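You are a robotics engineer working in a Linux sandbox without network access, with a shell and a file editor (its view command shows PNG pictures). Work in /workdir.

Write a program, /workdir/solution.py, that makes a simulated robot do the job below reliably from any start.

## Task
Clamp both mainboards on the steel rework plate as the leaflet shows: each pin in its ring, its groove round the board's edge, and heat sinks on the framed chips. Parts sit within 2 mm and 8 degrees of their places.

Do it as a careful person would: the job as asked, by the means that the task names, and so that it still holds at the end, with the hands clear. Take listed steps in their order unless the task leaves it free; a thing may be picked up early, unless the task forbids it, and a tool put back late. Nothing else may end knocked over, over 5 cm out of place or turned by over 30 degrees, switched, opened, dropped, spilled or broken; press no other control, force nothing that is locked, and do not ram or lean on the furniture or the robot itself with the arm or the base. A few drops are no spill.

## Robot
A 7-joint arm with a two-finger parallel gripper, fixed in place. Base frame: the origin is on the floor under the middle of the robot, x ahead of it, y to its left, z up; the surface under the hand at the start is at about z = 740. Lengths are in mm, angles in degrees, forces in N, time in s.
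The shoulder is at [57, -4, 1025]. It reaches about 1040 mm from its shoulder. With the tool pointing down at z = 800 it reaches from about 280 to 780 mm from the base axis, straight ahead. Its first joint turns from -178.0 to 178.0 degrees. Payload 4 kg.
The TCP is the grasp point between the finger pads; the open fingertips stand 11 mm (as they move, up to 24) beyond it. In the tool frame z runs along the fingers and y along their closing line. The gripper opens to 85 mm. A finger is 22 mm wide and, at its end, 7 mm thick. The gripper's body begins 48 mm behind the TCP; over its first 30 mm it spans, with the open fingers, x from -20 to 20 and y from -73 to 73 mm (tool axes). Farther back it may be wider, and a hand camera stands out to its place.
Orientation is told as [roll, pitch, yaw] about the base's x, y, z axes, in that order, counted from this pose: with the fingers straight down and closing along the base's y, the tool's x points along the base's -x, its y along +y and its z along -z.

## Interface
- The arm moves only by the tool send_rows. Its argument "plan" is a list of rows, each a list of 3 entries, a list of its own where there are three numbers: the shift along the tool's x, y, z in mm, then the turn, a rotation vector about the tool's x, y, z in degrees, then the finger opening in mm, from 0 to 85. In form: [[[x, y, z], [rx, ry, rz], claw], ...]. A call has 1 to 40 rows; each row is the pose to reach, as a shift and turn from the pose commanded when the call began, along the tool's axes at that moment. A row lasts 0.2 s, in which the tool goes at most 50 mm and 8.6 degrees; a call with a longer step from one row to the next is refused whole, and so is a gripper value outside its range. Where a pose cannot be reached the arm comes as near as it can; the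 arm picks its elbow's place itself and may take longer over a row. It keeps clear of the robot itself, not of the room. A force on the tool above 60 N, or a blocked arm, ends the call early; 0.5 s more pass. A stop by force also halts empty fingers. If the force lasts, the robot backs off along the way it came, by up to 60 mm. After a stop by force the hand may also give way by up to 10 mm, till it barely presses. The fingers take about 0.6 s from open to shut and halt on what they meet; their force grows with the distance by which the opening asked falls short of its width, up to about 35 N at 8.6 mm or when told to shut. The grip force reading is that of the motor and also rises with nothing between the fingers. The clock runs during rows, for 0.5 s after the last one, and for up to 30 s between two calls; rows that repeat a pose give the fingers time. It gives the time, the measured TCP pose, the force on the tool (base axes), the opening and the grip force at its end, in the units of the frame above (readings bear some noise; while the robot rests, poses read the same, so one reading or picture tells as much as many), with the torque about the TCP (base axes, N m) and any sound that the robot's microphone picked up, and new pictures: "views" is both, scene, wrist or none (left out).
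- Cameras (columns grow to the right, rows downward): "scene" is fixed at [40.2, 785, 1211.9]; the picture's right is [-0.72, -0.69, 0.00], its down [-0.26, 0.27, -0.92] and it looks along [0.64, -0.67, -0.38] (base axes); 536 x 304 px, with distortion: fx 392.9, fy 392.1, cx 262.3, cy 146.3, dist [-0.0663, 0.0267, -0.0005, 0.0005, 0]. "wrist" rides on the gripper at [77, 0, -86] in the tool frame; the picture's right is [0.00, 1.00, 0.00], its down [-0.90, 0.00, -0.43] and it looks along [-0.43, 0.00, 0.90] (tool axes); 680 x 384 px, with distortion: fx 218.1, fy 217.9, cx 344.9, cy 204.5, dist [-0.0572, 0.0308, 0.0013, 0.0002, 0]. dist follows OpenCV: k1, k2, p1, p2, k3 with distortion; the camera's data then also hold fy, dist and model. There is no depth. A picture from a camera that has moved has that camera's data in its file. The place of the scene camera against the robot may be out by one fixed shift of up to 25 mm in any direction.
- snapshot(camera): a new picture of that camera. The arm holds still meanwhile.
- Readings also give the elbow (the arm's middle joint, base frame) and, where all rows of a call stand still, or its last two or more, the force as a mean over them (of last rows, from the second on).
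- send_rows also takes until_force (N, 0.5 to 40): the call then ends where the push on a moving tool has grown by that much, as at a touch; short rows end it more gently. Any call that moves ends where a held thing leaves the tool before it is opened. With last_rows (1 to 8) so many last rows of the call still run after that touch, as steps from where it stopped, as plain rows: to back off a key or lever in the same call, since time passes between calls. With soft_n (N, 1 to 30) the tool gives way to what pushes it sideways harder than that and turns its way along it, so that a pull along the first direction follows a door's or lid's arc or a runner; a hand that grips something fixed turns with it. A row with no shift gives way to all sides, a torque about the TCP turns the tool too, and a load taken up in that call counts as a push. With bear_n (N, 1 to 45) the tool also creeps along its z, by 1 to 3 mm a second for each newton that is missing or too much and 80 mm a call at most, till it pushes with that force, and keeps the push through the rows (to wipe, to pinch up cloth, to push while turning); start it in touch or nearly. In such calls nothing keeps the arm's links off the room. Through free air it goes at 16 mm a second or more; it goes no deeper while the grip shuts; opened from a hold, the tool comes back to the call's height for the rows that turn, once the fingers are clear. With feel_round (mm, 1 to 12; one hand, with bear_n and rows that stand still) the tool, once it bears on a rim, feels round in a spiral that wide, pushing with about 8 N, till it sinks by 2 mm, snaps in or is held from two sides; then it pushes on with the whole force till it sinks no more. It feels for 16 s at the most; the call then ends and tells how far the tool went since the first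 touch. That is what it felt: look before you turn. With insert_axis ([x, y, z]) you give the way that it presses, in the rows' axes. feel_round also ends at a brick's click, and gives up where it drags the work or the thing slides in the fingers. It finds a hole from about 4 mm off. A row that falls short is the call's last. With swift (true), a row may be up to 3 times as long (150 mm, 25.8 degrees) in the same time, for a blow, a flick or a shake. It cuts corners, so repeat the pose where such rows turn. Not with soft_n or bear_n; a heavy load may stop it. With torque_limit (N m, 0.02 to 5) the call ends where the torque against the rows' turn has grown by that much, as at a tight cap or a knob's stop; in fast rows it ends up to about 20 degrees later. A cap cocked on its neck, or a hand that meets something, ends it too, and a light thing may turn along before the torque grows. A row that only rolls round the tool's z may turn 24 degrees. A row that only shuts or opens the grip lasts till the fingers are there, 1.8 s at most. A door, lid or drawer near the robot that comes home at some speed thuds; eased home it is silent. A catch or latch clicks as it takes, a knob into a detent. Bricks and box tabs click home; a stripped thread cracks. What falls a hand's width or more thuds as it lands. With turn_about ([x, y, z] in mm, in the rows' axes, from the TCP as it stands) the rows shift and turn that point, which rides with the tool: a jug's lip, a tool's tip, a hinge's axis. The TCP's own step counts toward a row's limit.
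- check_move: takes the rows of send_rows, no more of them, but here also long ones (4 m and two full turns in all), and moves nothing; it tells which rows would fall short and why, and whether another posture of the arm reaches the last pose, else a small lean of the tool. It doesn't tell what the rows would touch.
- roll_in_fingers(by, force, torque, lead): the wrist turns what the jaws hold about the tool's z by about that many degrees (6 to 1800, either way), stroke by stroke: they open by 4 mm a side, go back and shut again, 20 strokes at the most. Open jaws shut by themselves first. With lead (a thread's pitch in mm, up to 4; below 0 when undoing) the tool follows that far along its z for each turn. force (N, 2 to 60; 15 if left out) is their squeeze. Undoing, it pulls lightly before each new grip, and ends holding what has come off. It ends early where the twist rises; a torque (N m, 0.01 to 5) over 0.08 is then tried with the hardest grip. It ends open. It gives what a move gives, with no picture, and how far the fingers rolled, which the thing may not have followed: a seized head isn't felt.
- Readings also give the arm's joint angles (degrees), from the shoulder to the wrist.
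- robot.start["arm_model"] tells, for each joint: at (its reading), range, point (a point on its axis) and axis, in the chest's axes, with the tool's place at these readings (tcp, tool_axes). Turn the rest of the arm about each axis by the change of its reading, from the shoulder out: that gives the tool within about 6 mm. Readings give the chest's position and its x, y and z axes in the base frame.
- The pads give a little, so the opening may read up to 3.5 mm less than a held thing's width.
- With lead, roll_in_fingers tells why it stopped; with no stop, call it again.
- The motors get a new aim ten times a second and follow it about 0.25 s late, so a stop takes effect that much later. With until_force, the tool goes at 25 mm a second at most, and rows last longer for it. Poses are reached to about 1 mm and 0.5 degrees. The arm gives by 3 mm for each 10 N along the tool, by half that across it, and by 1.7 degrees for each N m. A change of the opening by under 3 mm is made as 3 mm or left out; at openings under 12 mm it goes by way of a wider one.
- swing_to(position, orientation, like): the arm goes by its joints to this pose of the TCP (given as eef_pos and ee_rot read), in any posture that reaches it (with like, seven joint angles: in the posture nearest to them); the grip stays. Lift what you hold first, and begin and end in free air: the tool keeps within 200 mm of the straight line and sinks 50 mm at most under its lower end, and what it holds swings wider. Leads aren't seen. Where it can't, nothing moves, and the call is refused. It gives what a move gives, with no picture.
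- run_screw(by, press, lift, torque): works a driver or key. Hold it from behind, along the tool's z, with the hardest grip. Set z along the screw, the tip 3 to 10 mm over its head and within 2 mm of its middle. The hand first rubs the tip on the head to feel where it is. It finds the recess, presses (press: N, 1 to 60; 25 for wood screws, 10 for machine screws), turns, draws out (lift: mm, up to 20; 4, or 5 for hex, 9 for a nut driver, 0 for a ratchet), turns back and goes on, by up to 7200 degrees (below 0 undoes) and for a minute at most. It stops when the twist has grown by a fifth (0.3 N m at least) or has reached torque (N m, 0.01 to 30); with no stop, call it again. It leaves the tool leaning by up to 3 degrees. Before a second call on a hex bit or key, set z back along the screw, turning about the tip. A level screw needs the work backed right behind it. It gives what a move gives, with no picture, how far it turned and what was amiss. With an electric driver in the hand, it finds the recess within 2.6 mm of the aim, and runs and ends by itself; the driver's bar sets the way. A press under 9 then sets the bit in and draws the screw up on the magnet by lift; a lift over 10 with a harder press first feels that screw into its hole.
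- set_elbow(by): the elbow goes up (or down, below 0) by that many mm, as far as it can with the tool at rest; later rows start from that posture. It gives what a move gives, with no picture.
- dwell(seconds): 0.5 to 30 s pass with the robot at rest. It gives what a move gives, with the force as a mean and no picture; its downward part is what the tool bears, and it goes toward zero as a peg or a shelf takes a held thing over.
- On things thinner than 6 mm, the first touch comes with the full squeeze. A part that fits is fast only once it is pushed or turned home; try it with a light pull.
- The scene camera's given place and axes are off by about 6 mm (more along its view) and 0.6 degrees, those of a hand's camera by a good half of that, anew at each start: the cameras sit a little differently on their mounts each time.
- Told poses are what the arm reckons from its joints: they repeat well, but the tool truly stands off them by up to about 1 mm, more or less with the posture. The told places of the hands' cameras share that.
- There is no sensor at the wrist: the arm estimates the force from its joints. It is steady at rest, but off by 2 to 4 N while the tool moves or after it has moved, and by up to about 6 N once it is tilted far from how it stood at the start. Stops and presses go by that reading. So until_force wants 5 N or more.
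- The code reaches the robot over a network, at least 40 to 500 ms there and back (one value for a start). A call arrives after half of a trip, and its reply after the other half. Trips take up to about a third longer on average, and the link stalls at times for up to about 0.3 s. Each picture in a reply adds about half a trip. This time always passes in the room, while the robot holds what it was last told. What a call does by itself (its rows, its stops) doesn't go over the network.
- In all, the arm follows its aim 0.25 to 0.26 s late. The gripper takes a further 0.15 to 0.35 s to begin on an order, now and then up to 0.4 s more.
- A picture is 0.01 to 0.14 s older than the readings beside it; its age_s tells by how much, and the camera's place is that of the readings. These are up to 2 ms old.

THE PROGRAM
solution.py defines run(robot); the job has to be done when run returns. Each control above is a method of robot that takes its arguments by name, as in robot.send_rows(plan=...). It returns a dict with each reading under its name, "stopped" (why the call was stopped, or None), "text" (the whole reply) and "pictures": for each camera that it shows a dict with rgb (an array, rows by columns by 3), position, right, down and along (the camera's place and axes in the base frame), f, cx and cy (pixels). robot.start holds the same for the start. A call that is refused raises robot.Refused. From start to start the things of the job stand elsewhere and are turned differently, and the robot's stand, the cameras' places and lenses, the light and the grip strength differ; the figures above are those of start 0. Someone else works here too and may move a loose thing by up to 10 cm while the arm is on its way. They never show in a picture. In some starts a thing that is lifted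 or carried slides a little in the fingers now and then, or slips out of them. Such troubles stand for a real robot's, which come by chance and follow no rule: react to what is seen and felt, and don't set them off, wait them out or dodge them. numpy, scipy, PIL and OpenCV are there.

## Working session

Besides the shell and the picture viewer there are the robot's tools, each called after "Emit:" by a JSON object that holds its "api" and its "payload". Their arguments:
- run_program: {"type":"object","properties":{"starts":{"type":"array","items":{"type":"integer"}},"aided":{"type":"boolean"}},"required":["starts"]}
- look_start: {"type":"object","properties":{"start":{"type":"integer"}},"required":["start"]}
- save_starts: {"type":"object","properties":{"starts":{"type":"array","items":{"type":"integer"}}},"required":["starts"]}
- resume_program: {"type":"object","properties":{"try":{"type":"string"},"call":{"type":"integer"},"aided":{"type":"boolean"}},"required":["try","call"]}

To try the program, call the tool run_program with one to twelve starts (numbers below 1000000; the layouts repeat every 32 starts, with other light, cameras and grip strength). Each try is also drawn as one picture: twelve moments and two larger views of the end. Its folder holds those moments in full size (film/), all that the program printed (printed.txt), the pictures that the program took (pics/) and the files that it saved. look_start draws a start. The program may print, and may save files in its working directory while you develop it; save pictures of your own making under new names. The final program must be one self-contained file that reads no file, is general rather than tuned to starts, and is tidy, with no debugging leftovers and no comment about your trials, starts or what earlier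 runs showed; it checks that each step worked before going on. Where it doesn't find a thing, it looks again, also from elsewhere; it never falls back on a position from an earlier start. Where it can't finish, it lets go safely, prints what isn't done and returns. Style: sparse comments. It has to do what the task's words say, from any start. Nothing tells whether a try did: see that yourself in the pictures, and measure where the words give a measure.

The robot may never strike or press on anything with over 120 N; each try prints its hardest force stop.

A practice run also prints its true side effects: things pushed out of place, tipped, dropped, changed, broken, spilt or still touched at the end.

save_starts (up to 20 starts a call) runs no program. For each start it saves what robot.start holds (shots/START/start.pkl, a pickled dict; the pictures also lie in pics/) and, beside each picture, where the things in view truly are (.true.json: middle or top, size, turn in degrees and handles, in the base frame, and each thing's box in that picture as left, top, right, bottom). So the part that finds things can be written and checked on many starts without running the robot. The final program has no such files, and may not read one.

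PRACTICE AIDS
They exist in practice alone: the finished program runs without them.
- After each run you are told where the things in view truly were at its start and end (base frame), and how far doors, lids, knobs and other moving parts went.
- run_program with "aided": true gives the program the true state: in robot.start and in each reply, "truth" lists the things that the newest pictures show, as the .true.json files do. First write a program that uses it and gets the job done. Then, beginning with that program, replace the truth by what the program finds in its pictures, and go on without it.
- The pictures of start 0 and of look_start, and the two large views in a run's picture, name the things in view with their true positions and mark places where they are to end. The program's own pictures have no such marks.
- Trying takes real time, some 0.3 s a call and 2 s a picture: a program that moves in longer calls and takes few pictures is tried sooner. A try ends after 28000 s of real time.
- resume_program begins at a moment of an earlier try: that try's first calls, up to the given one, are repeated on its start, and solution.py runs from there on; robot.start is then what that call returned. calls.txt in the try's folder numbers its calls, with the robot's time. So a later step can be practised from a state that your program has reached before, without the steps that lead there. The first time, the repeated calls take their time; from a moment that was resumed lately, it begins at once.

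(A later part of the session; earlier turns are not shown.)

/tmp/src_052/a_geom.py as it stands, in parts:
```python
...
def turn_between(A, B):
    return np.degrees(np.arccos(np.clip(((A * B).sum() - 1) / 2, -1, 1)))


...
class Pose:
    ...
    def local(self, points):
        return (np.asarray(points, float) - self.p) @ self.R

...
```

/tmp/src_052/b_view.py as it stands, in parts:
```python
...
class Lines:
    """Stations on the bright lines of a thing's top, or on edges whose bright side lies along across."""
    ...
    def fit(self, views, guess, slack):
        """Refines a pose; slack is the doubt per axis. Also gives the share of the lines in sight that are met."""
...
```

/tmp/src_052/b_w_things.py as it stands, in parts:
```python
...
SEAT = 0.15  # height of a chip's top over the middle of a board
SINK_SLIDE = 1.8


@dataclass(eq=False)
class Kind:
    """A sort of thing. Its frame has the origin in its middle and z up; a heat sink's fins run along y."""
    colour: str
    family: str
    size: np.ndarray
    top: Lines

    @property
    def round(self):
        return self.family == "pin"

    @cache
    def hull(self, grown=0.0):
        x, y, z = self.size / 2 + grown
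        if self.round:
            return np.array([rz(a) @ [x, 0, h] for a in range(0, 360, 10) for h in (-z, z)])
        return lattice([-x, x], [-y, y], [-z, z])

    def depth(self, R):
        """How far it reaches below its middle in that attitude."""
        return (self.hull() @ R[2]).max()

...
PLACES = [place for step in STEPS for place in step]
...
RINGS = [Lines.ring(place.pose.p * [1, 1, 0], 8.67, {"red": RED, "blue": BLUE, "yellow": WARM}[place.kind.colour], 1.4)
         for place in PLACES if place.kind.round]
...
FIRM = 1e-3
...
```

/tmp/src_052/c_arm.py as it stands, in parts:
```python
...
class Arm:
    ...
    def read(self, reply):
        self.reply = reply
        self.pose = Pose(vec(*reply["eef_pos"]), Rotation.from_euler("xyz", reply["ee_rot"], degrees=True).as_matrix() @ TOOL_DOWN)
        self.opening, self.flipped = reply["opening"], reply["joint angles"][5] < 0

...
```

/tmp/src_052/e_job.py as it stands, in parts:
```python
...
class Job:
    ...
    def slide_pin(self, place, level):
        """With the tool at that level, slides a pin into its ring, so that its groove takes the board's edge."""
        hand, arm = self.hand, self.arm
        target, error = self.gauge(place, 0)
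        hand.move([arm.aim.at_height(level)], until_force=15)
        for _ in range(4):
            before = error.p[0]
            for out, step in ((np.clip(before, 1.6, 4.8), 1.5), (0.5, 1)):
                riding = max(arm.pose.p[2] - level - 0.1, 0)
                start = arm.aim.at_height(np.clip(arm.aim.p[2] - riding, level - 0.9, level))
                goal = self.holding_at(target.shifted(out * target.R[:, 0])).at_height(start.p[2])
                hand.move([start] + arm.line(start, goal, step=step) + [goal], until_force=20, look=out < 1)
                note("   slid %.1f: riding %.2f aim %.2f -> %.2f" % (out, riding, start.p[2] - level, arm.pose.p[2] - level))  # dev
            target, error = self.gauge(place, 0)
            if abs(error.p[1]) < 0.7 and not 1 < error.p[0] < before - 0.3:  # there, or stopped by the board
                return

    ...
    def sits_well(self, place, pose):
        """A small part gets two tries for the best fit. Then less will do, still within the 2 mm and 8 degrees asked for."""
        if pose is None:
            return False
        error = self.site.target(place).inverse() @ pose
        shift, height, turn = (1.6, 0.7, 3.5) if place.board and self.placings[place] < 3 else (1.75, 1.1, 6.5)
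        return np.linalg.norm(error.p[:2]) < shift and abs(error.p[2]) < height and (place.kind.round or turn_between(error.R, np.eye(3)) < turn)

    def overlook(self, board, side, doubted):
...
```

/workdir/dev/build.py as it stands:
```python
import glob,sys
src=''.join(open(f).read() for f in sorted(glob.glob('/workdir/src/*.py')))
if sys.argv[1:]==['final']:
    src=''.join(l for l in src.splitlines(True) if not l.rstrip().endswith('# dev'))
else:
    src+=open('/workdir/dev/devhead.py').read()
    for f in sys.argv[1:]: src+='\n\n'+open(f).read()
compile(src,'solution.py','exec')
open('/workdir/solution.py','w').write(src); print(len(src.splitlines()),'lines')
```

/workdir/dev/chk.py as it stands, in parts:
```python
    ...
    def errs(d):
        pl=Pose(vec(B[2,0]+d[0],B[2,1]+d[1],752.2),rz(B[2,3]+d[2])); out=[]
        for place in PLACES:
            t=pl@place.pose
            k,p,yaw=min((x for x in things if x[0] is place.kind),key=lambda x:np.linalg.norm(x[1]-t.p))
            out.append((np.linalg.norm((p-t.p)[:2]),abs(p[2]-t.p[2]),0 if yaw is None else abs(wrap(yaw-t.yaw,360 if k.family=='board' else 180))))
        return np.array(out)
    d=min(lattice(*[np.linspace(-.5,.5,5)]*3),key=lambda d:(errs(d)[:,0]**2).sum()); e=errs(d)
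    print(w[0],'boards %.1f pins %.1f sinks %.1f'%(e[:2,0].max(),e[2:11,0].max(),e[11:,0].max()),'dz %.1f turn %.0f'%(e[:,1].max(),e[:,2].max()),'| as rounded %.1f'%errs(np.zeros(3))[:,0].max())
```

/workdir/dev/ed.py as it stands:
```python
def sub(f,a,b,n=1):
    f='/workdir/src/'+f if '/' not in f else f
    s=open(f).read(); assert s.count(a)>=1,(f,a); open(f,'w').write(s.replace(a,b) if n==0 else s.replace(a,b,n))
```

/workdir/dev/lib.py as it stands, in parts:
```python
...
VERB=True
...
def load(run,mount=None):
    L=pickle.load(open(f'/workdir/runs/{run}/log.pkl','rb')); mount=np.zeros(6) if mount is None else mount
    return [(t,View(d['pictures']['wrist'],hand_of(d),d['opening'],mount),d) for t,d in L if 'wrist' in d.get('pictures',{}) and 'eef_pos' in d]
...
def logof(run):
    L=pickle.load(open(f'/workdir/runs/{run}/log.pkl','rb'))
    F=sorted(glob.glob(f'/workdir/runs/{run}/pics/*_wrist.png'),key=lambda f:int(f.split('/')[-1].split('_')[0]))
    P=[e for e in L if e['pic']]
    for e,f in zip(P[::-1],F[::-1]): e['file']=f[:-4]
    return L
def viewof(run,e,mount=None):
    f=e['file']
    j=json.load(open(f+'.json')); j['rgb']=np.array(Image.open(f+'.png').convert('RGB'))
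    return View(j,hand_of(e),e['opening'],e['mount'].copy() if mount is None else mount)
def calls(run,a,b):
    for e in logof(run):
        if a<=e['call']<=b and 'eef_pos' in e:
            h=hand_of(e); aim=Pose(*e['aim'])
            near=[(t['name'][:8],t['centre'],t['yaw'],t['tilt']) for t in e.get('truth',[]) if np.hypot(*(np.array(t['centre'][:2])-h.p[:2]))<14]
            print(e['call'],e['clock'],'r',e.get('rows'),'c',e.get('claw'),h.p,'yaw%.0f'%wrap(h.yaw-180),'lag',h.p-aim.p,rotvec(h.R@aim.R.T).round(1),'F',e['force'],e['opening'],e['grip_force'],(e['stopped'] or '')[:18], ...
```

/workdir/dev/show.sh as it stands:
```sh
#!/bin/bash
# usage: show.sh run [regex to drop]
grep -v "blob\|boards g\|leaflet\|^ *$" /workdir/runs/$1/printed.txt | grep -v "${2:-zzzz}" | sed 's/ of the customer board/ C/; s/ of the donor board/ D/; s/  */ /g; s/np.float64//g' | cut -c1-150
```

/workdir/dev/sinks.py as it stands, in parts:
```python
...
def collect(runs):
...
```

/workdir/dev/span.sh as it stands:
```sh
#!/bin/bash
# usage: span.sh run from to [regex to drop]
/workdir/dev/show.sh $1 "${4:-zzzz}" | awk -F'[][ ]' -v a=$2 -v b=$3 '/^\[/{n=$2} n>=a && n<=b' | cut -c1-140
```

Emit:
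{"api": "resume_program", "payload": {"try": "052_start110", "call": 257}}

```text
start 110: the program ran to its end; ended at 606 s after 2 calls; force stops 0; side effects: bh sink2 is still touched; picture: runs/055_start110/film.png
truly, at the start (base frame, mm): customer mainboard middle [715.0, 185.0, 756.0], turned -90.0 degrees; donor mainboard middle [715.0, 280.0, 756.0], turned -90.0 degrees; steel rework plate middle [656.0, 3.0, 753.0], turned -177.0 degrees; red clamp pin middle [607.0, 141.0, 754.0], turned 54.0 degrees; red clamp pin middle [606.0, 107.0, 754.0], turned 126.0 degrees; blue clamp pin middle [451.0, 20.0, 748.0], turned -176.0 degrees; blue clamp pin middle [602.0, -289.0, 754.0], turned -163.0 degrees; yellow clamp pin middle [642.0, -285.0, 754.0], turned -169.0 degrees; red clamp pin middle [545.0, -137.0, 754.0], turned 65.0 degrees; red clamp pin middle [752.0, -126.0, 754.0], turned 137.0 degrees; blue clamp pin middle [726.0, 112.0, 754.0], turned -76.0 degrees; blue clamp pin middle [477.0, -197.0, 748.0], turned 136.0 degrees; large heat sink middle [698.0, 234.0, 751.0], turned -117.0 degrees; small heat sink middle [509.0, -8.0, 751.0], turned -76.0 degrees; large heat sink middle [677.0, 336.0, 751.0], turned 121.0 degrees; small heat sink middle [494.0, 320.0, 751.0], turned 0.0 degrees
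truly, at the end (base frame, mm): customer mainboard middle [713.0, 6.0, 758.0], turned -177.0 degrees; donor mainboard middle [602.0, 0.0, 758.0], turned -177.0 degrees; steel rework plate middle [657.0, 4.0, 753.0], turned -177.0 degrees; red clamp pin middle [605.0, 40.0, 760.0], turned 56.0 degrees; red clamp pin middle [707.0, 46.0, 760.0], turned 130.0 degrees; blue clamp pin middle [741.0, 6.0, 760.0], turned -174.0 degrees; blue clamp pin middle [630.0, 1.0, 760.0], turned -56.0 degrees; yellow clamp pin middle [686.0, -10.0, 760.0], turned -62.0 degrees; red clamp pin middle [598.0, -39.0, 760.0], turned 83.0 degrees; red clamp pin middle [722.0, -32.0, 760.0], turned -75.0 degrees; blue clamp pin middle [684.0, 21.0, 760.0], turned -43.0 degrees; blue clamp pin middle [575.0, -7.0, 760.0], turned -116.0 degrees; large heat sink middle [720.0, -8.0, 763.0], turned -179.0 degrees; small heat sink middle [705.0, 26.0, 763.0], turned 2.0 degrees; large heat sink middle [599.0, 15.0, 766.0], turned -176.0 degrees; small heat sink middle [494.0, 320.0, 751.0], turned 0.0 degrees
```

```bash
cd /workdir && python3 dev/mkslide.py 052_start110 257 13 9 'move(D+0.4*inw,0.7)
move(0.4*inw,0.8)'
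```

```text
1844 lines
```

Emit:
{"api": "resume_program", "payload": {"try": "052_start110", "call": 257}}

```text
start 110: the program ran to its end; ended at 602 s after 2 calls; force stops 0; side effects: bh sink2 is still touched; picture: runs/056_start110/film.png
truly, at the start (base frame, mm): customer mainboard middle [715.0, 185.0, 756.0], turned -90.0 degrees; donor mainboard middle [715.0, 280.0, 756.0], turned -90.0 degrees; steel rework plate middle [656.0, 3.0, 753.0], turned -177.0 degrees; red clamp pin middle [607.0, 141.0, 754.0], turned 54.0 degrees; red clamp pin middle [606.0, 107.0, 754.0], turned 126.0 degrees; blue clamp pin middle [451.0, 20.0, 748.0], turned -176.0 degrees; blue clamp pin middle [602.0, -289.0, 754.0], turned -163.0 degrees; yellow clamp pin middle [642.0, -285.0, 754.0], turned -169.0 degrees; red clamp pin middle [545.0, -137.0, 754.0], turned 65.0 degrees; red clamp pin middle [752.0, -126.0, 754.0], turned 137.0 degrees; blue clamp pin middle [726.0, 112.0, 754.0], turned -76.0 degrees; blue clamp pin middle [477.0, -197.0, 748.0], turned 136.0 degrees; large heat sink middle [698.0, 234.0, 751.0], turned -117.0 degrees; small heat sink middle [509.0, -8.0, 751.0], turned -76.0 degrees; large heat sink middle [677.0, 336.0, 751.0], turned 121.0 degrees; small heat sink middle [494.0, 320.0, 751.0], turned 0.0 degrees
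truly, at the end (base frame, mm): customer mainboard middle [713.0, 6.0, 758.0], turned -177.0 degrees; donor mainboard middle [602.0, 0.0, 758.0], turned -177.0 degrees; steel rework plate middle [657.0, 4.0, 753.0], turned -177.0 degrees; red clamp pin middle [605.0, 40.0, 760.0], turned 56.0 degrees; red clamp pin middle [707.0, 46.0, 760.0], turned 130.0 degrees; blue clamp pin middle [741.0, 6.0, 760.0], turned -174.0 degrees; blue clamp pin middle [630.0, 1.0, 760.0], turned -56.0 degrees; yellow clamp pin middle [686.0, -10.0, 760.0], turned -62.0 degrees; red clamp pin middle [598.0, -39.0, 760.0], turned 83.0 degrees; red clamp pin middle [722.0, -32.0, 760.0], turned -75.0 degrees; blue clamp pin middle [684.0, 21.0, 760.0], turned -43.0 degrees; blue clamp pin middle [575.0, -7.0, 760.0], turned -116.0 degrees; large heat sink middle [720.0, -8.0, 763.0], turned -179.0 degrees; small heat sink middle [705.0, 26.0, 763.0], turned 2.0 degrees; large heat sink middle [599.0, 15.0, 766.0], turned -176.0 degrees; small heat sink middle [494.0, 320.0, 751.0], turned 0.0 degrees
```

```bash
cd /workdir && python3 dev/mkslide.py 052_start110 257 13 9 'move(0.3*UP)
move(D+0.4*inw,0.8)
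move(0.4*inw,0.8)'
```

```text
1845 lines
```

Emit:
{"api": "resume_program", "payload": {"try": "052_start110", "call": 257}}

```text
start 110: the program ran to its end; ended at 603 s after 3 calls; force stops 0; side effects: bh sink2 is still touched; picture: runs/057_start110/film.png
truly, at the start (base frame, mm): customer mainboard middle [715.0, 185.0, 756.0], turned -90.0 degrees; donor mainboard middle [715.0, 280.0, 756.0], turned -90.0 degrees; steel rework plate middle [656.0, 3.0, 753.0], turned -177.0 degrees; red clamp pin middle [607.0, 141.0, 754.0], turned 54.0 degrees; red clamp pin middle [606.0, 107.0, 754.0], turned 126.0 degrees; blue clamp pin middle [451.0, 20.0, 748.0], turned -176.0 degrees; blue clamp pin middle [602.0, -289.0, 754.0], turned -163.0 degrees; yellow clamp pin middle [642.0, -285.0, 754.0], turned -169.0 degrees; red clamp pin middle [545.0, -137.0, 754.0], turned 65.0 degrees; red clamp pin middle [752.0, -126.0, 754.0], turned 137.0 degrees; blue clamp pin middle [726.0, 112.0, 754.0], turned -76.0 degrees; blue clamp pin middle [477.0, -197.0, 748.0], turned 136.0 degrees; large heat sink middle [698.0, 234.0, 751.0], turned -117.0 degrees; small heat sink middle [509.0, -8.0, 751.0], turned -76.0 degrees; large heat sink middle [677.0, 336.0, 751.0], turned 121.0 degrees; small heat sink middle [494.0, 320.0, 751.0], turned 0.0 degrees
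truly, at the end (base frame, mm): customer mainboard middle [713.0, 6.0, 758.0], turned -177.0 degrees; donor mainboard middle [602.0, 0.0, 758.0], turned -177.0 degrees; steel rework plate middle [657.0, 4.0, 753.0], turned -177.0 degrees; red clamp pin middle [605.0, 40.0, 760.0], turned 56.0 degrees; red clamp pin middle [707.0, 46.0, 760.0], turned 130.0 degrees; blue clamp pin middle [741.0, 6.0, 760.0], turned -174.0 degrees; blue clamp pin middle [630.0, 1.0, 760.0], turned -56.0 degrees; yellow clamp pin middle [686.0, -10.0, 760.0], turned -62.0 degrees; red clamp pin middle [598.0, -39.0, 760.0], turned 83.0 degrees; red clamp pin middle [722.0, -32.0, 760.0], turned -75.0 degrees; blue clamp pin middle [684.0, 21.0, 760.0], turned -43.0 degrees; blue clamp pin middle [575.0, -7.0, 760.0], turned -116.0 degrees; large heat sink middle [720.0, -8.0, 763.0], turned -179.0 degrees; small heat sink middle [705.0, 26.0, 763.0], turned 2.0 degrees; large heat sink middle [599.0, 15.0, 767.0], turned -176.0 degrees; small heat sink middle [494.0, 320.0, 751.0], turned 0.0 degrees
```

```bash
cd /workdir && grep "PROBE\|==\|Trace\|Error\|Look" runs/05[5-7]_start110/printed.txt | cut -c6-8,31-210 | head -40
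```

```text
055[257 0] PROBE start [-0.08 -0.61] [ 0.1   0.19 -0.52] [-0.14  0.13] [ 61.18 -13.75  37.62] [0.4, -1.3, 0.2]
055[258 604] PROBE  [-0.01 -0.39] [-0.13 -0.06 -0.78] [-0.06  0.18] [ 57.52 -10.97  37.98] [-0.8, 1.8, 1.3]
055[259 606] PROBE  [-0.25  0.31] [0.37 0.63 0.1 ] [0.84 0.3 ] [57.27 -9.9  37.72] [-1.6, 1.9, 1.0]
056[257 0] PROBE start [-0.08 -0.61] [ 0.1   0.19 -0.52] [-0.14  0.13] [ 61.18 -13.75  37.62] [0.4, -1.3, 0.2]
056[258 600] PROBE  [-0.08 -0.34] [-0.41  0.12 -0.49] [-0.08  0.28] [ 57.55 -10.82  37.92] [-0.8, 0.2, 0.6]
056[259 602] PROBE  [-0.28  0.26] [0.35 0.52 0.03] [0.77 0.26] [57.27 -9.95 37.67] [-1.3, 0.2, 0.6]
057[257 0] PROBE start [-0.08 -0.61] [ 0.1   0.19 -0.52] [-0.14  0.13] [ 61.18 -13.75  37.62] [0.4, -1.3, 0.2]
057[258 599] PROBE  [-0.13 -0.63] [ 0.17  0.24 -0.49] [-0.2   0.18] [ 61.11 -13.74  37.56] [0.5, -1.2, 0.3]
057[259 601] PROBE  [-0.02 -0.4 ] [ 0.3  -0.03 -0.48] [-0.05  0.1 ] [ 57.47 -10.86  38.7 ] [0.9, -0.3, 1.6]
057[260 603] PROBE  [-0.13 -0.23] [ 0.19  0.17 -0.77] [-0.08  0.12] [ 57.24 -10.49  38.78] [-0.2, 0.4, 1.4]
```

```bash
cd /workdir && dev/span.sh 052_start114 276 335 | grep -v "held share\|upright\|in sight\|heat sink C \[\|recognise" | awk '{ if ($3=="plate") { if (($5*$5)>0 && 0) print; else next } ; print }' | sed 's/\[[-0-9. ]*\] share 1.00//; s/ in hand//' | cut -c1-105 | head -90
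```

```text
[276 679] audit customer board [-1. 0.48 0.13] [-0.17 -0.24 -0.19] share 0.55
[276 679] audit yellow pin C [ 0.46 -0.2 0.04] [0. 0. 0.] share 0.74
[276 679] audit blue pin C [ 0.69 -0.24 -0.02] 
[276 679] audit blue pin C [ 2.84 -1.44 -0.09] [-0. 0. 0.] share 0.95
[276 679] audit red pin C [ 1.79 0.08 -0.03] [ 0. -0. 0.] share 0.91
[276 679] audit red pin C [ 0.54 -0.02 -0.12] [0. 0. 0.] share 0.98
[276 679] AMISS blue pin C
[276 679] AMISS red pin C
[276 679] == blue pin C blue 15.0 [578.46 100.1 759.61] True
[276 679] plan [ 0. 0. 26.35] yaw -75 12 8
[279 688] gripped 14.8 21.7 [-0.19 0.32 -0.14]
[282 693] gauge [ 0.01 -0.67 0. ] error [ 8.32 -0.53 28.18] [-0.1 0.1 0.34]
[285 700] feel 0.28 0.18 [-1.9, -1.6, 3.8]
[285 700] gauge [0.06 0.03 0.32] error [ 7.95 -0.27 0. ] [-0.1 0.1 -0.06]
[287 703] slid 4.8: riding 0.00 aim 0.00 -> 0.30
[288 705] slid 0.5: riding 0.20 aim -0.20 -> 0.20
[288 705] gauge [-0.32 0.17 0.58] error [ 0.55 -0.12 -0. ] [-0.1 0.2 -0.13]
[293 715] audit customer board [-0.36 0.34 -0.04] [-0.48 -0.28 -0.02] share 0.53
[293 715] audit yellow pin C [ 0.2 -0.14 0.14] [0. 0. 0.] share 0.58
[293 715] audit blue pin C [ 0.58 -0.27 -0.07] 
[293 715] audit blue pin C [ 0.56 0.07 -0.23] 
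[293 715] audit red pin C [ 0.62 -0.12 -0.17] 
[293 715] == red pin C red 15.0 [615.47 76.24 759.68] True
[293 715] plan [-0. 0. 26.35] yaw -0 12 8
[296 722] gripped 14.8 22.2 [0.13 0.24 0.03]
[296 722] NUDGE [ 1.75 0.71 -0. ]
[297 723] gauge [ 0.34 -0.31 0.18] error [ 1.95 0.26 -0. ] [ 0.1 -0.2 -0.11]
[299 726] slid 1.9: riding 0.00 aim 0.00 -> -0.02
[300 727] slid 0.5: riding 0.00 aim 0.00 -> 0.28
[300 727] gauge [0.21 0.16 0.55] error [ 2.63 0.33 -0. ] [ 0. 0.1 -0.48]
[304 734] audit customer board [-0.26 -0.21 -0.01] [-0.54 -0.54 -0.03] share 0.62
[304 734] audit yellow pin C [ 1.02 -0.43 -0.9 ] [0. 0. 0.] share 0.50
[304 734] audit blue pin C [ 0.65 -0.25 0.04] 
[304 734] audit blue pin C [ 0.41 0. -0.09] 
[304 734] audit red pin C [ 2.13 0.13 -0.05] 
[304 734] audit red pin C [ 4.69 -0.85 -0.12] [ 0. -0. 0.] share 0.12
[306 738] audit customer board [-0.29 -0.22 -0.03] [-0.57 -0.5 -0.02] share 0.55
[306 738] audit yellow pin C [ 0.53 -0.29 -0.26] [0. 0. 0.] share 0.75
[306 738] audit blue pin C [ 0.66 -0.26 -0.03] 
[306 738] audit blue pin C [ 0.47 0.05 -0.16] [-0. 0. -0.] share 0.99
[306 738] audit red pin C [ 2.15 0.14 -0.12] 
[306 738] audit red pin C [ 4.32 -0.25 0.12] [-0. -0. 0.] share 0.13
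[306 738] AMISS red pin C
[306 738] AMISS red pin C
[306 738] == red pin C red 15.0 [614.73 76.03 759.6 ] True
[306 738] plan [-0. 0. 26.35] yaw 0 12 8
[309 745] gripped 14.8 21.4 [ 0.17 -0.17 -0.25]
[309 745] NUDGE [ 2.15 0.14 -0.09]
[310 746] gauge [ 0.4 -0.02 -0.2 ] error [ 2.3 0.17 -0. ] [ 0. 0.1 -0.02]
[312 749] slid 2.3: riding 0.09 aim -0.09 -> 0.19
[313 751] slid 0.5: riding 0.09 aim -0.18 -> -0.11
[313 751] gauge [-0.77 -0.24 0.07] error [-0.8 -0.36 0. ] [-0.1 0.1 -0.02]
[317 758] audit customer board [-0.23 -1.63 -0.52] [-0.26 -0.28 -0.33] share 0.37
[317 758] audit yellow pin C [3.28 0.13 0.15] [0. 0. 0.] share 0.65
[317 758] audit blue pin C [ 3.55 -0.73 0.01] 
[317 758] audit blue pin C [ 3.41 -0.29 -0.04] 
[317 758] audit red pin C [-1.31 -0.57 -0.1 ] 
[319 762] audit customer board [-0.17 -1.62 -0.53] [-0.45 0.05 -0.24] share 0.44
[319 762] audit yellow pin C [3.33 0.14 0.07] [0. 0. 0.] share 0.79
[319 762] audit blue pin C [ 3.51 -0.72 0.02] [0. 0. 0.] share 0.99
[319 762] audit blue pin C [ 3.51 -0.32 -0.03] [-0. 0. 0.] share 0.99
[319 762] audit red pin C [-1.24 -0.54 -0.06] 
[319 762] AMISS yellow pin C
[319 762] AMISS blue pin C
[319 762] AMISS blue pin C
[319 762] == yellow pin C yellow 15.0 [590.5 39.89 759.79] True
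[319 762] plan [-0. 0. 26.35] yaw -90 8 8
[322 771] gripped 14.8 21.6 [0.29 0.3 0.03]
[322 771] NUDGE [3.33 0.14 0.1 ]
[323 772] gauge [ 0.02 -0.36 0.86] error [ 3.05 0.28 -0. ] [-0. 0.1 0.09]
[325 775] slid 3.0: riding 0.00 aim 0.00 -> -0.02
[326 777] slid 0.5: riding 0.00 aim 0.00 -> -0.12
[326 777] gauge [-6.91 -0.06 -0.14] error [ 1.03 1.44 -0. ] [ 0.1 -0.1 0.62]
[327 782] slid 1.6: riding 0.00 aim 0.00 -> 0.28
[328 783] slid 0.5: riding 0.18 aim -0.18 -> 0.18
[328 783] gauge [0.01 0.04 0.35] error [ 2.07 0.37 -0. ] [ 0.2 -0.3 0.03]
[333 793] audit customer board [-0.29 -1.83 -0.52] [ 0.29 -0.37 -0.34] share 0.41
[333 793] audit yellow pin C [2.44 0.09 0.01] [0. 0. 0.] share 0.65
[333 793] audit red pin C [-1.27 -0.55 -0.08] [-0. -0. 0.] share 0.90
[335 798] audit customer board [-0.29 -1.85 -0.6 ] [-0.21 -0.4 -0.17] share 0.38
[335 798] audit yellow pin C [ 2.53 0.02 -0.16] [ 0. 0. -0.] share 0.80
[335 798] audit red pin C [-1.34 -0.58 -0.09] [-0. 0. 0.] share 0.93
[335 798] AMISS customer board
[335 798] AMISS yellow pin C
[335 798] AMISS red pin C
[335 798] AMISS large heat sink C
[335 798] AMISS small heat sink C
[335 798] == customer board red 15.0 [534.6 65.72 759.69] False
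```

```bash
cd /workdir && dev/span.sh 052_start114 292 333 | grep "plate moved" | cut -c1-90; python3 - <<'E' 2>&1 | cut -c1-150
exec(open('dev/lib.py').read())
calls('052_start114',295,302); calls('052_start114',308,315)
E
```

```text
[292 713] plate moved [ 0.01 0.44 -0.27] [-0.04 0.1 0.09] share [0.86]
[293 715] plate moved [ 0.45 -0.22 -0.65] [-0.11 -0.02 0.09] share [0.77]
[297 723] plate moved [-0.56 0.12 -0.06] [-0.13 -0.04 -0. ] share [0.74]
[300 727] plate moved [ 0.33 -1.12 -0.35] [-0.13 -0.01 0.37] share [0.65]
[303 732] plate moved [ 0.05 0.6 -0.23] [-0.07 0.09 -0.14] share [0.9]
[304 734] plate moved [ 0.35 -0.21 -0.39] [-0.08 -0.02 0.05] share [0.87]
[305 737] plate moved [-0.45 0.06 0.17] [-0.04 0.01 -0.02] share [0.9]
[306 738] plate moved [ 0.13 -0.26 -0.25] [-0.1 -0.03 0.04] share [0.91]
[310 746] plate moved [-0.15 0.25 0.17] [-0.12 0.02 0.02] share [0.67]
[313 751] plate moved [-0.03 0.14 -0.24] [-0.03 0.01 0. ] share [0.64]
[316 756] plate moved [-0.14 0.64 -0.03] [-0.11 0.09 -0.23] share [0.85]
[317 758] plate moved [ 0.2 -0.81 -0.2 ] [-0.08 -0.02 0.06] share [0.78]
[318 760] plate moved [-0.16 0.09 -0.25] [-0.03 -0.06 0.02] share [0.85]
[319 762] plate moved [-0.22 0.24 -0.4 ] [-0.03 -0.01 0.04] share [0.88]
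[323 772] plate moved [ 0.34 -0.1 -0.58] [-0.11 -0.3 -0.01] share [0.8]
[326 777] plate moved [-8.25 -0.78 -0.64] [-0.12 -0.11 -0.73] share [0.26 0.78]
[328 783] plate moved [ 0.11 -0.05 -0.61] [-0.17 -0.29 -0.01] share [0.79]
[332 791] plate moved [-0.22 0.68 -0.02] [-0.03 0.12 -0.19] share [0.77]
[333 793] plate moved [ 0.3 -0.97 -0.16] [-0.07 -0.05 0.17] share [0.7]
295 719.6 r 6 c 27.0 [615.8  76.4 785.7] yaw180 lag [ 0.33  0.16 -0.33] [ 0.   0.3 -0.1] F [-2.4, -0.8, -1.5] 27.6 0.1  
296 721.8 r 2 c 10.0 [615.6  76.  786. ] yaw180 lag [ 0.13 -0.24 -0.03] [ 0.1 -0.2 -0.1] F [-3.0, -0.4, -1.4] 14.8 22.2  
297 722.8 r 1 c 10.0 [615.6  76.  786. ] yaw180 lag [ 0.09 -0.18 -0.02] [ 0.1 -0.2 -0.1] F [-3.0, -0.2, -1.4] 14.8 21.5  []
298 724.1 r 1 c 10.0 [615.6  76.  786. ] yaw180 lag [ 0.09 -0.18 -0.02] [ 0.1 -0.2 -0.1] F [-3.0, -0.3, -1.5] 14.8 21.6  
299 725.5 r 3 c 10.0 [615.6  76.  786. ] yaw180 lag [-0.09  0.22 -0.02] [ 0.1 -0.2 -0.1] F [-3.0, -0.2, -1.5] 14.8 21.7  
300 727.2 r 4 c 10.0 [614.7  76.2 786.3] yaw180 lag [0.46 0.41 0.28] [ 0.   0.1 -0.1] F [-2.4, -1.0, 0.2] 14.8 21.8  []
301 729.1 r 2 c 23.0 [614.4  76.2 786.1] yaw180 lag [0.16 0.41 0.08] [ 0.   0.1 -0.1] F [-2.2, -1.0, 0.2] 22.8 0.1  
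302 730.5 r 3 c 23.0 [614.6  76.4 803.8] yaw180 lag [0.32 0.51 0.07] [ 0.   0.1 -0.1] F [-1.4, -0.9, -2.0] 22.8 0.0  
308 743.1 r 6 c 27.0 [614.8  76.  785.9] yaw-180 lag [ 0.07 -0.03 -0.05] [-0.   0.1 -0. ] F [-0.8, 1.4, -1.9] 27.2 0.0  
309 745.3 r 2 c 10.0 [614.9  76.2 786.2] yaw-180 lag [0.17 0.17 0.25] [-0.   0.1 -0. ] F [-0.7, 1.5, -2.0] 14.8 21.4  
310 746.3 r 1 c 10.0 [614.9  76.2 786.2] yaw-180 lag [0.12 0.13 0.19] [-0.   0.1 -0. ] F [-0.7, 1.5, -2.0] 14.8 22.1  []
311 747.7 r 1 c 10.0 [614.9  76.2 786.2] yaw-180 lag [0.12 0.13 0.19] [ 0.  -0.   0.1] F [-0.7, 1.5, -2.0] 14.8 21.4  
312 749.2 r 3 c 10.0 [614.9  76.2 786.2] yaw-180 lag [0.05 0.17 0.28] [ 0.  -0.   0.1] F [-0.7, 1.4, -2.0] 14.8 21.7  
313 750.8 r 4 c 10.0 [612.7  75.5 785.9] yaw-180 lag [-0.36 -0.52  0.06] [-0.1  0.1 -0. ] F [-2.3, -0.3, -0.7] 14.8 21.7  []
314 752.8 r 2 c 23.0 [612.7  75.6 786.1] yaw-180 lag [-0.36 -0.42  0.26] [-0.1  0.1  0.1] F [-1.7, 0.5, -0.5] 22.8 0.0  
315 754.2 r 3 c 23.0 [613.7  75.8 803.5] yaw-180 lag [ 0.73 -0.13 -0.24] [-0.1 -0.   0.1] F [-1.9, -0.1, -2.5] 22.8 0.1  
```

```bash
cd /workdir && sed -n '/^def layout\|^PLACES\|^def places/,/^BOARDS/p' src/b_w_things.py | cut -c1-180; python3 - <<'E' 2>&1 | cut -c1-150
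exec(open('dev/lib.py').read()); VERB=False
import re
out=[]; edge=[]
for d in sorted(glob.glob('runs/052_*')):
    run=d[5:]; L=logof(run); t=open(d+'/printed.txt').read()
    c=int(re.findall(r'\[(\d+) \d+\] calibrate',t)[0]); c2=int(re.findall(r'\[(\d+) \d+\] calibrate',t)[1])
    nxt=[e for e in L if e['call']==c2+1][0]; pl=Pose(*nxt['plate'])
    V=[viewof(run,e,nxt['mount'].copy()) for e in L if e['pic'] and c-5<e['call']<=c]
    row=[]
    for ring,place in zip(RINGS,[p for p in PLACES if p.kind.round]):
        p,s=ring.fit(V,pl,[2,2,FIRM,FIRM,FIRM,FIRM]); row.append((place.pose.R.T@pl.local(p.p))[:2])
    out.append(row)
out=np.array(out); print(np.c_[out.mean(0),out.std(0)])
E
```

```text
PLACES = [place for step in STEPS for place in step]
BOARDS = [place for place in PLACES if place.kind.family == "board"]
[[-0.   -0.01  0.03  0.02]
 [-0.01  0.02  0.03  0.03]
 [ 0.06  0.03  0.05  0.03]
 [ 0.03 -0.04  0.03  0.03]
 [ 0.01 -0.07  0.03  0.04]
 [-0.   -0.05  0.05  0.03]
 [ 0.   -0.02  0.03  0.03]
 [ 0.05  0.07  0.03  0.05]
 [-0.01  0.06  0.05  0.03]]
```

```bash
cd /workdir && cat > dev/slack.py <<'E'
exec(open('/workdir/dev/sinks.py').read().split("if __name__")[0])
rows=collect(sys.argv[1:]); S={j:[] for j in range(2,11)}; P={j:[] for j in range(2,11)}; B={0:[],1:[]}; B0={0:[],1:[]}
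for e in rows:
    B[e['b']].append(e['after'][e['b']][:2])
    if e['i'] in(11,13): B0[e['b']].append(e['before'][e['b']][:2])
    for j in S:
        if j in e['after']: S[j].append(e['after'][j][0]-PLACES[j].pose.R[:,0]@e['after'][e['b']]); P[j].append(e['after'][j][:2])
q=(3,15,50,85,97)
for j in S: print(j,PLACES[j].name[:6],round(PLACES[j].pose.yaw),'slack',np.percentile(S[j],q),'out',np.percentile(np.array(P[j])[:,0],q),'side %.2f %.2f'%(np.mean(np.array(P[j])[:,1]),np.std(np.array(P[j])[:,1])))
for b in B: print(b,'x',np.percentile(np.array(B[b])[:,0],q),'y',np.percentile(np.array(B[b])[:,1],q),'| before sinks',np.mean(B0[b],0),np.std(B0[b],0))
E
python3 dev/slack.py 039 041 052 | cut -c1-150; cat shots/0/pics/*wrist.true.json | head -c 600; sed -n '/^def board_kind/,/^PLACES/p' src/b_w_things.py | cut -c1-200
```

```text
2 yellow 0 slack [0.52 0.69 1.21 1.65 1.93] out [0.12 0.39 0.69 1.07 1.23] side 0.05 0.35
3 blue p 0 slack [0.07 0.55 0.98 1.46 2.03] out [-0.06  0.2   0.56  0.84  1.12] side 0.05 0.35
4 blue p 180 slack [-0.09 -0.03  0.16  0.51  1.69] out [-0.01  0.25  0.64  0.98  2.67] side -0.09 0.52
5 red pi 90 slack [0.27 0.39 0.64 1.06 1.36] out [0.02 0.16 0.58 1.02 1.47] side -0.03 0.32
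6 red pi -90 slack [0.34 0.49 0.79 1.32 1.89] out [0.34 0.58 0.98 1.23 2.31] side -0.02 0.28
7 blue p 0 slack [0.12 0.27 0.55 0.85 1.13] out [0.33 0.4  0.78 1.16 1.33] side 0.04 0.34
8 blue p 180 slack [0.02 0.23 0.86 1.15 1.33] out [-0.42  0.07  0.69  0.93  1.17] side -0.18 0.38
9 red pi 90 slack [0.36 0.44 0.74 1.19 3.13] out [0.1  0.37 0.81 1.21 3.35] side -0.21 0.39
10 red pi -90 slack [0.4  0.49 0.84 1.23 1.89] out [0.22 0.38 0.8  1.29 1.98] side 0.07 0.33
0 x [-1.05 -0.85 -0.38 -0.15  0.01] y [-0.6  -0.48 -0.12  0.4   0.63] | before sinks [-0.27 -0.1 ] [0.19 0.27]
1 x [-0.07  0.07  0.2   0.39  0.57] y [-0.44 -0.38  0.03  0.36  0.55] | before sinks [ 0.28 -0.01] [0.2  0.23]
{"time_s": 0.0, "things": [{"name": "customer mainboard", "centre": [665.0, 385.0, 756.0], "size": [46.0, 70.0, 3.0], "yaw": -90.0, "tilt": 0, "foot_top_z": [754.0, 757.0], "box": [453, 241, 476, 265]}, {"name": "donor mainboard", "centre": [665.0, 480.0, 756.0], "size": [46.0, 70.0, 3.0], "yaw": -90.0, "tilt": 0, "foot_top_z": [754.0, 757.0], "box": [488, 241, 516, 264]}, {"name": "steel rework plate", "centre": [589.0, 157.0, 753.0], "size": [224.0, 136.0, 13.0], "yaw": -2.0, "tilt": 0, "foot_top_z": [746.0, 759.0], "box": [339, 177, 407, 265]}, {"name": "red clamp pin", "centre": [608.0, 14
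```

```bash
cd /workdir && ls start0/pics pics | head -20; python3 - <<'E'
import json,glob
t=json.load(open(glob.glob('shots/0/pics/*wrist.true.json')[0])); print(t.keys()); print({k for x in t['things'] for k in x}); print(t['things'][2])
E
sed -n '/^def board_kind/,/^PLACES/p;/^def layout/,/^PLACES/p' src/b_w_things.py | cut -c1-200; sed -n 83,120p src/b_w_things.py | cut -c1-200
```

```text
pics:
a.png
b.png
m_scene.png
m_wrist.png

start0/pics:
000_scene.json
000_scene.png
000_wrist.json
000_wrist.png
dict_keys(['time_s', 'things'])
{'tilt', 'foot_top_z', 'yaw', 'name', 'size', 'centre', 'box'}
{'name': 'steel rework plate', 'centre': [589.0, 157.0, 753.0], 'size': [224.0, 136.0, 13.0], 'yaw': -2.0, 'tilt': 0, 'foot_top_z': [746.0, 759.0], 'box': [339, 177, 407, 265]}

def leaflet_steps():
    """The places, step by step as on the leaflet."""
    layout = {"customer": ("grey", -55.4, [(-6, 15), (8, -20)],
                           [("yellow", 0, 15.75), ("blue", 0, -15.75), ("blue", 180, -2), ("red", 90, 6), ("red", 270, 4)]),
              "donor": ("green", 55.4, [(4, -16), (8, 21)], [("blue", 0, 6), ("blue", 180, 0), ("red", 90, -6), ("red", 270, -5)])}
    boards, pins, sinks = [], [], []
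    for name, (colour, x, chips, rings) in layout.items():
        top = Lines.join([Lines.frame(vec(*chips[0], 1.46), (8.82, 8.82), 7, WHITE, 1.2),
                          Lines.frame(vec(*chips[1], 1.46), (6.33, 6.33), 5, WHITE, 1.2),
                          Lines.frame(-0.57 * UP, (22.42, 34.36), 12, TAN, 1.2)])
        board = Place(f"{name} board", Kind(colour, "board", vec(46, 70, 3.4), top), Pose(vec(x, 0, 5.7), np.eye(3)))
        boards.append([board])
        pins.append([Place(f"{tint} pin of the {name} board", PINS[tint],
                           Pose(vec(x, 0, 8) + rz(side) @ [38.7 if side % 180 else 27.07, along, 0], rz(side)), board)
                     for tint, side, along in rings])
        sinks.append([Place(f"{size} heat sink of the {name} board", kind, board.pose.shifted([*chip, SEAT + 5.5]), board)
                      for size, kind, chip in zip(("large", "small"), (LARGE, SMALL), chips)])
    return boards + pins + sinks


STEPS = leaflet_steps()
PLACES = [place for step in STEPS for place in step]
BOARDS = [place for place in PLACES if place.kind.family == "board"]
PLATE_SIZE = vec(224, 136, 6)
PEGS = dict(zip(BOARDS, ([(17.3, 28.7), (-16.2, -28.2)], [(-17.2, 23.8), (16.5, -28.5)])))
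RINGS = [Lines.ring(place.pose.p * [1, 1, 0], 8.67, {"red": RED, "blue": BLUE, "yellow": WARM}[place.kind.colour], 1.4)
         for place in PLACES if place.kind.round]
PLATE = Lines.join(RINGS + [Lines.frame(-0.15 * UP, (111.6, 67.67), 16, RED, 1.2, True)])
ATTITUDES = [rz(a) @ spin(b * axis) for a in range(0, 360, 15) for b in (0, 25, 45, 65, 90) for axis in (vec(1, 0, 0), vec(0.7, 0.7, 0))]
QUARTER_TURNS = Rotation.create_group("O").as_matrix().round()
FIRM = 1e-3


def painted(colour, rgb):
    """Where a picture shows a part of that colour, with its flanks, which mirror the mat."""
    r, g, b = np.moveaxis(rgb, -1, 0)
    if colour == "red":
```

View /workdir/start0/pics/000_wrist.png

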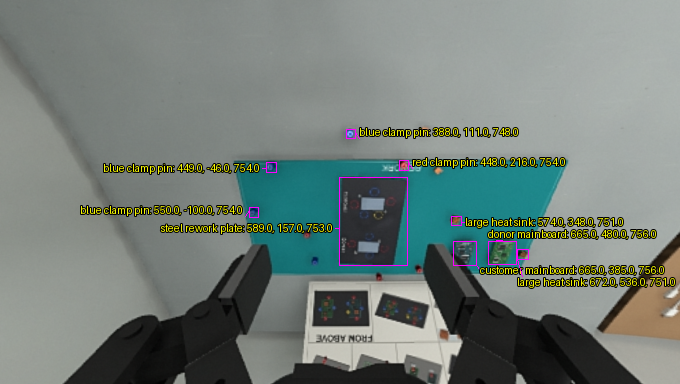

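```bash
cd /workdir && sed -n 1,8p src/b_w_things.py && python3 - <<'E'
exec(open('dev/ed.py').read())
f='b_w_things.py'
sub(f,'''("grey", -55.4, [(-6, 15), (8, -20)],
                           [("yellow", 0, 15.75), ("blue", 0, -15.75),''','''("grey", -56, [(-6, 15), (8, -20)],
                           [("yellow", 0, 16), ("blue", 0, -16),''')
sub(f,'("green", 55.4,','("green", 56,')
sub(f,'[38.7 if side % 180 else 27.07, along, 0]','[39.35 if side % 180 else 27.35, along, 0]')
sub(f,'([(17.3, 28.7), (-16.2, -28.2)], [(-17.2, 23.8), (16.5, -28.5)])','([(17.9, 28.7), (-15.6, -28.2)], [(-17.8, 23.8), (15.9, -28.5)])')
sub(f,'RINGS = [Lines.ring(place.pose.p * [1, 1, 0], 8.67,','RINGS = [Lines.ring(place.ring, 8.67,')
sub(f,'''    @property
    def inward(self):''','''    @property
    def ring(self):
        """The middle of a pin's ring. The plate's print is a little smaller than the layout that its pegs give."""
        return self.pose.p * [0.9895, 0.984, 0]

    @property
    def inward(self):''')
sub(f,'SINK_SLIDE = 1.8\n','SINK_SLIDE = 1.8\nPIN_SLACK = 0.45  # so that a board, which has play on its pegs, does not bump its pins\n')
f='e_job.py'
sub(f,'((np.clip(before, 1.6, 4.8), 1.5), (0.5, 1))','((np.clip(before, 1.4, 4.5), 1.5), (PIN_SLACK, 1))')
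sub(f,'not 1 < error.p[0] < before - 0.3','not PIN_SLACK + 0.4 < error.p[0] < before - 0.3')
sub(f,'''        return np.linalg.norm(error.p[:2]) < shift and abs(error.p[2]) < height and (place.kind.round or turn_between(error.R, np.eye(3)) < turn)
''','''        lined_up = np.linalg.norm((pose.p - place.ring)[:2]) < 1.95 if place.kind.round else turn_between(error.R, np.eye(3)) < turn
        return np.linalg.norm(error.p[:2]) < shift and abs(error.p[2]) < height and lined_up
''')
s=open('dev/chk.py').read()
s=s.replace("abs(p[2]-t.p[2]),0 if","abs(p[2]-t.p[2]),np.linalg.norm((p-pl(place.ring))[:2])*k.round,0 if").replace("'dz %.1f turn %.0f'%(e[:,1].max(),e[:,2].max())","'dz %.1f rings %.1f turn %.0f'%tuple(e[:,1:].max(0))")
open('dev/chk.py','w').write(s)
E
python3 dev/build.py; grep -n "55\.4\|38\.7\|27\.07" src/*.py
```

```text
BEVEL = 1.6
FIN_PITCH = 7 / 24
SEAT = 0.15  # height of a chip's top over the middle of a board
SINK_SLIDE = 1.8


1824 lines
```

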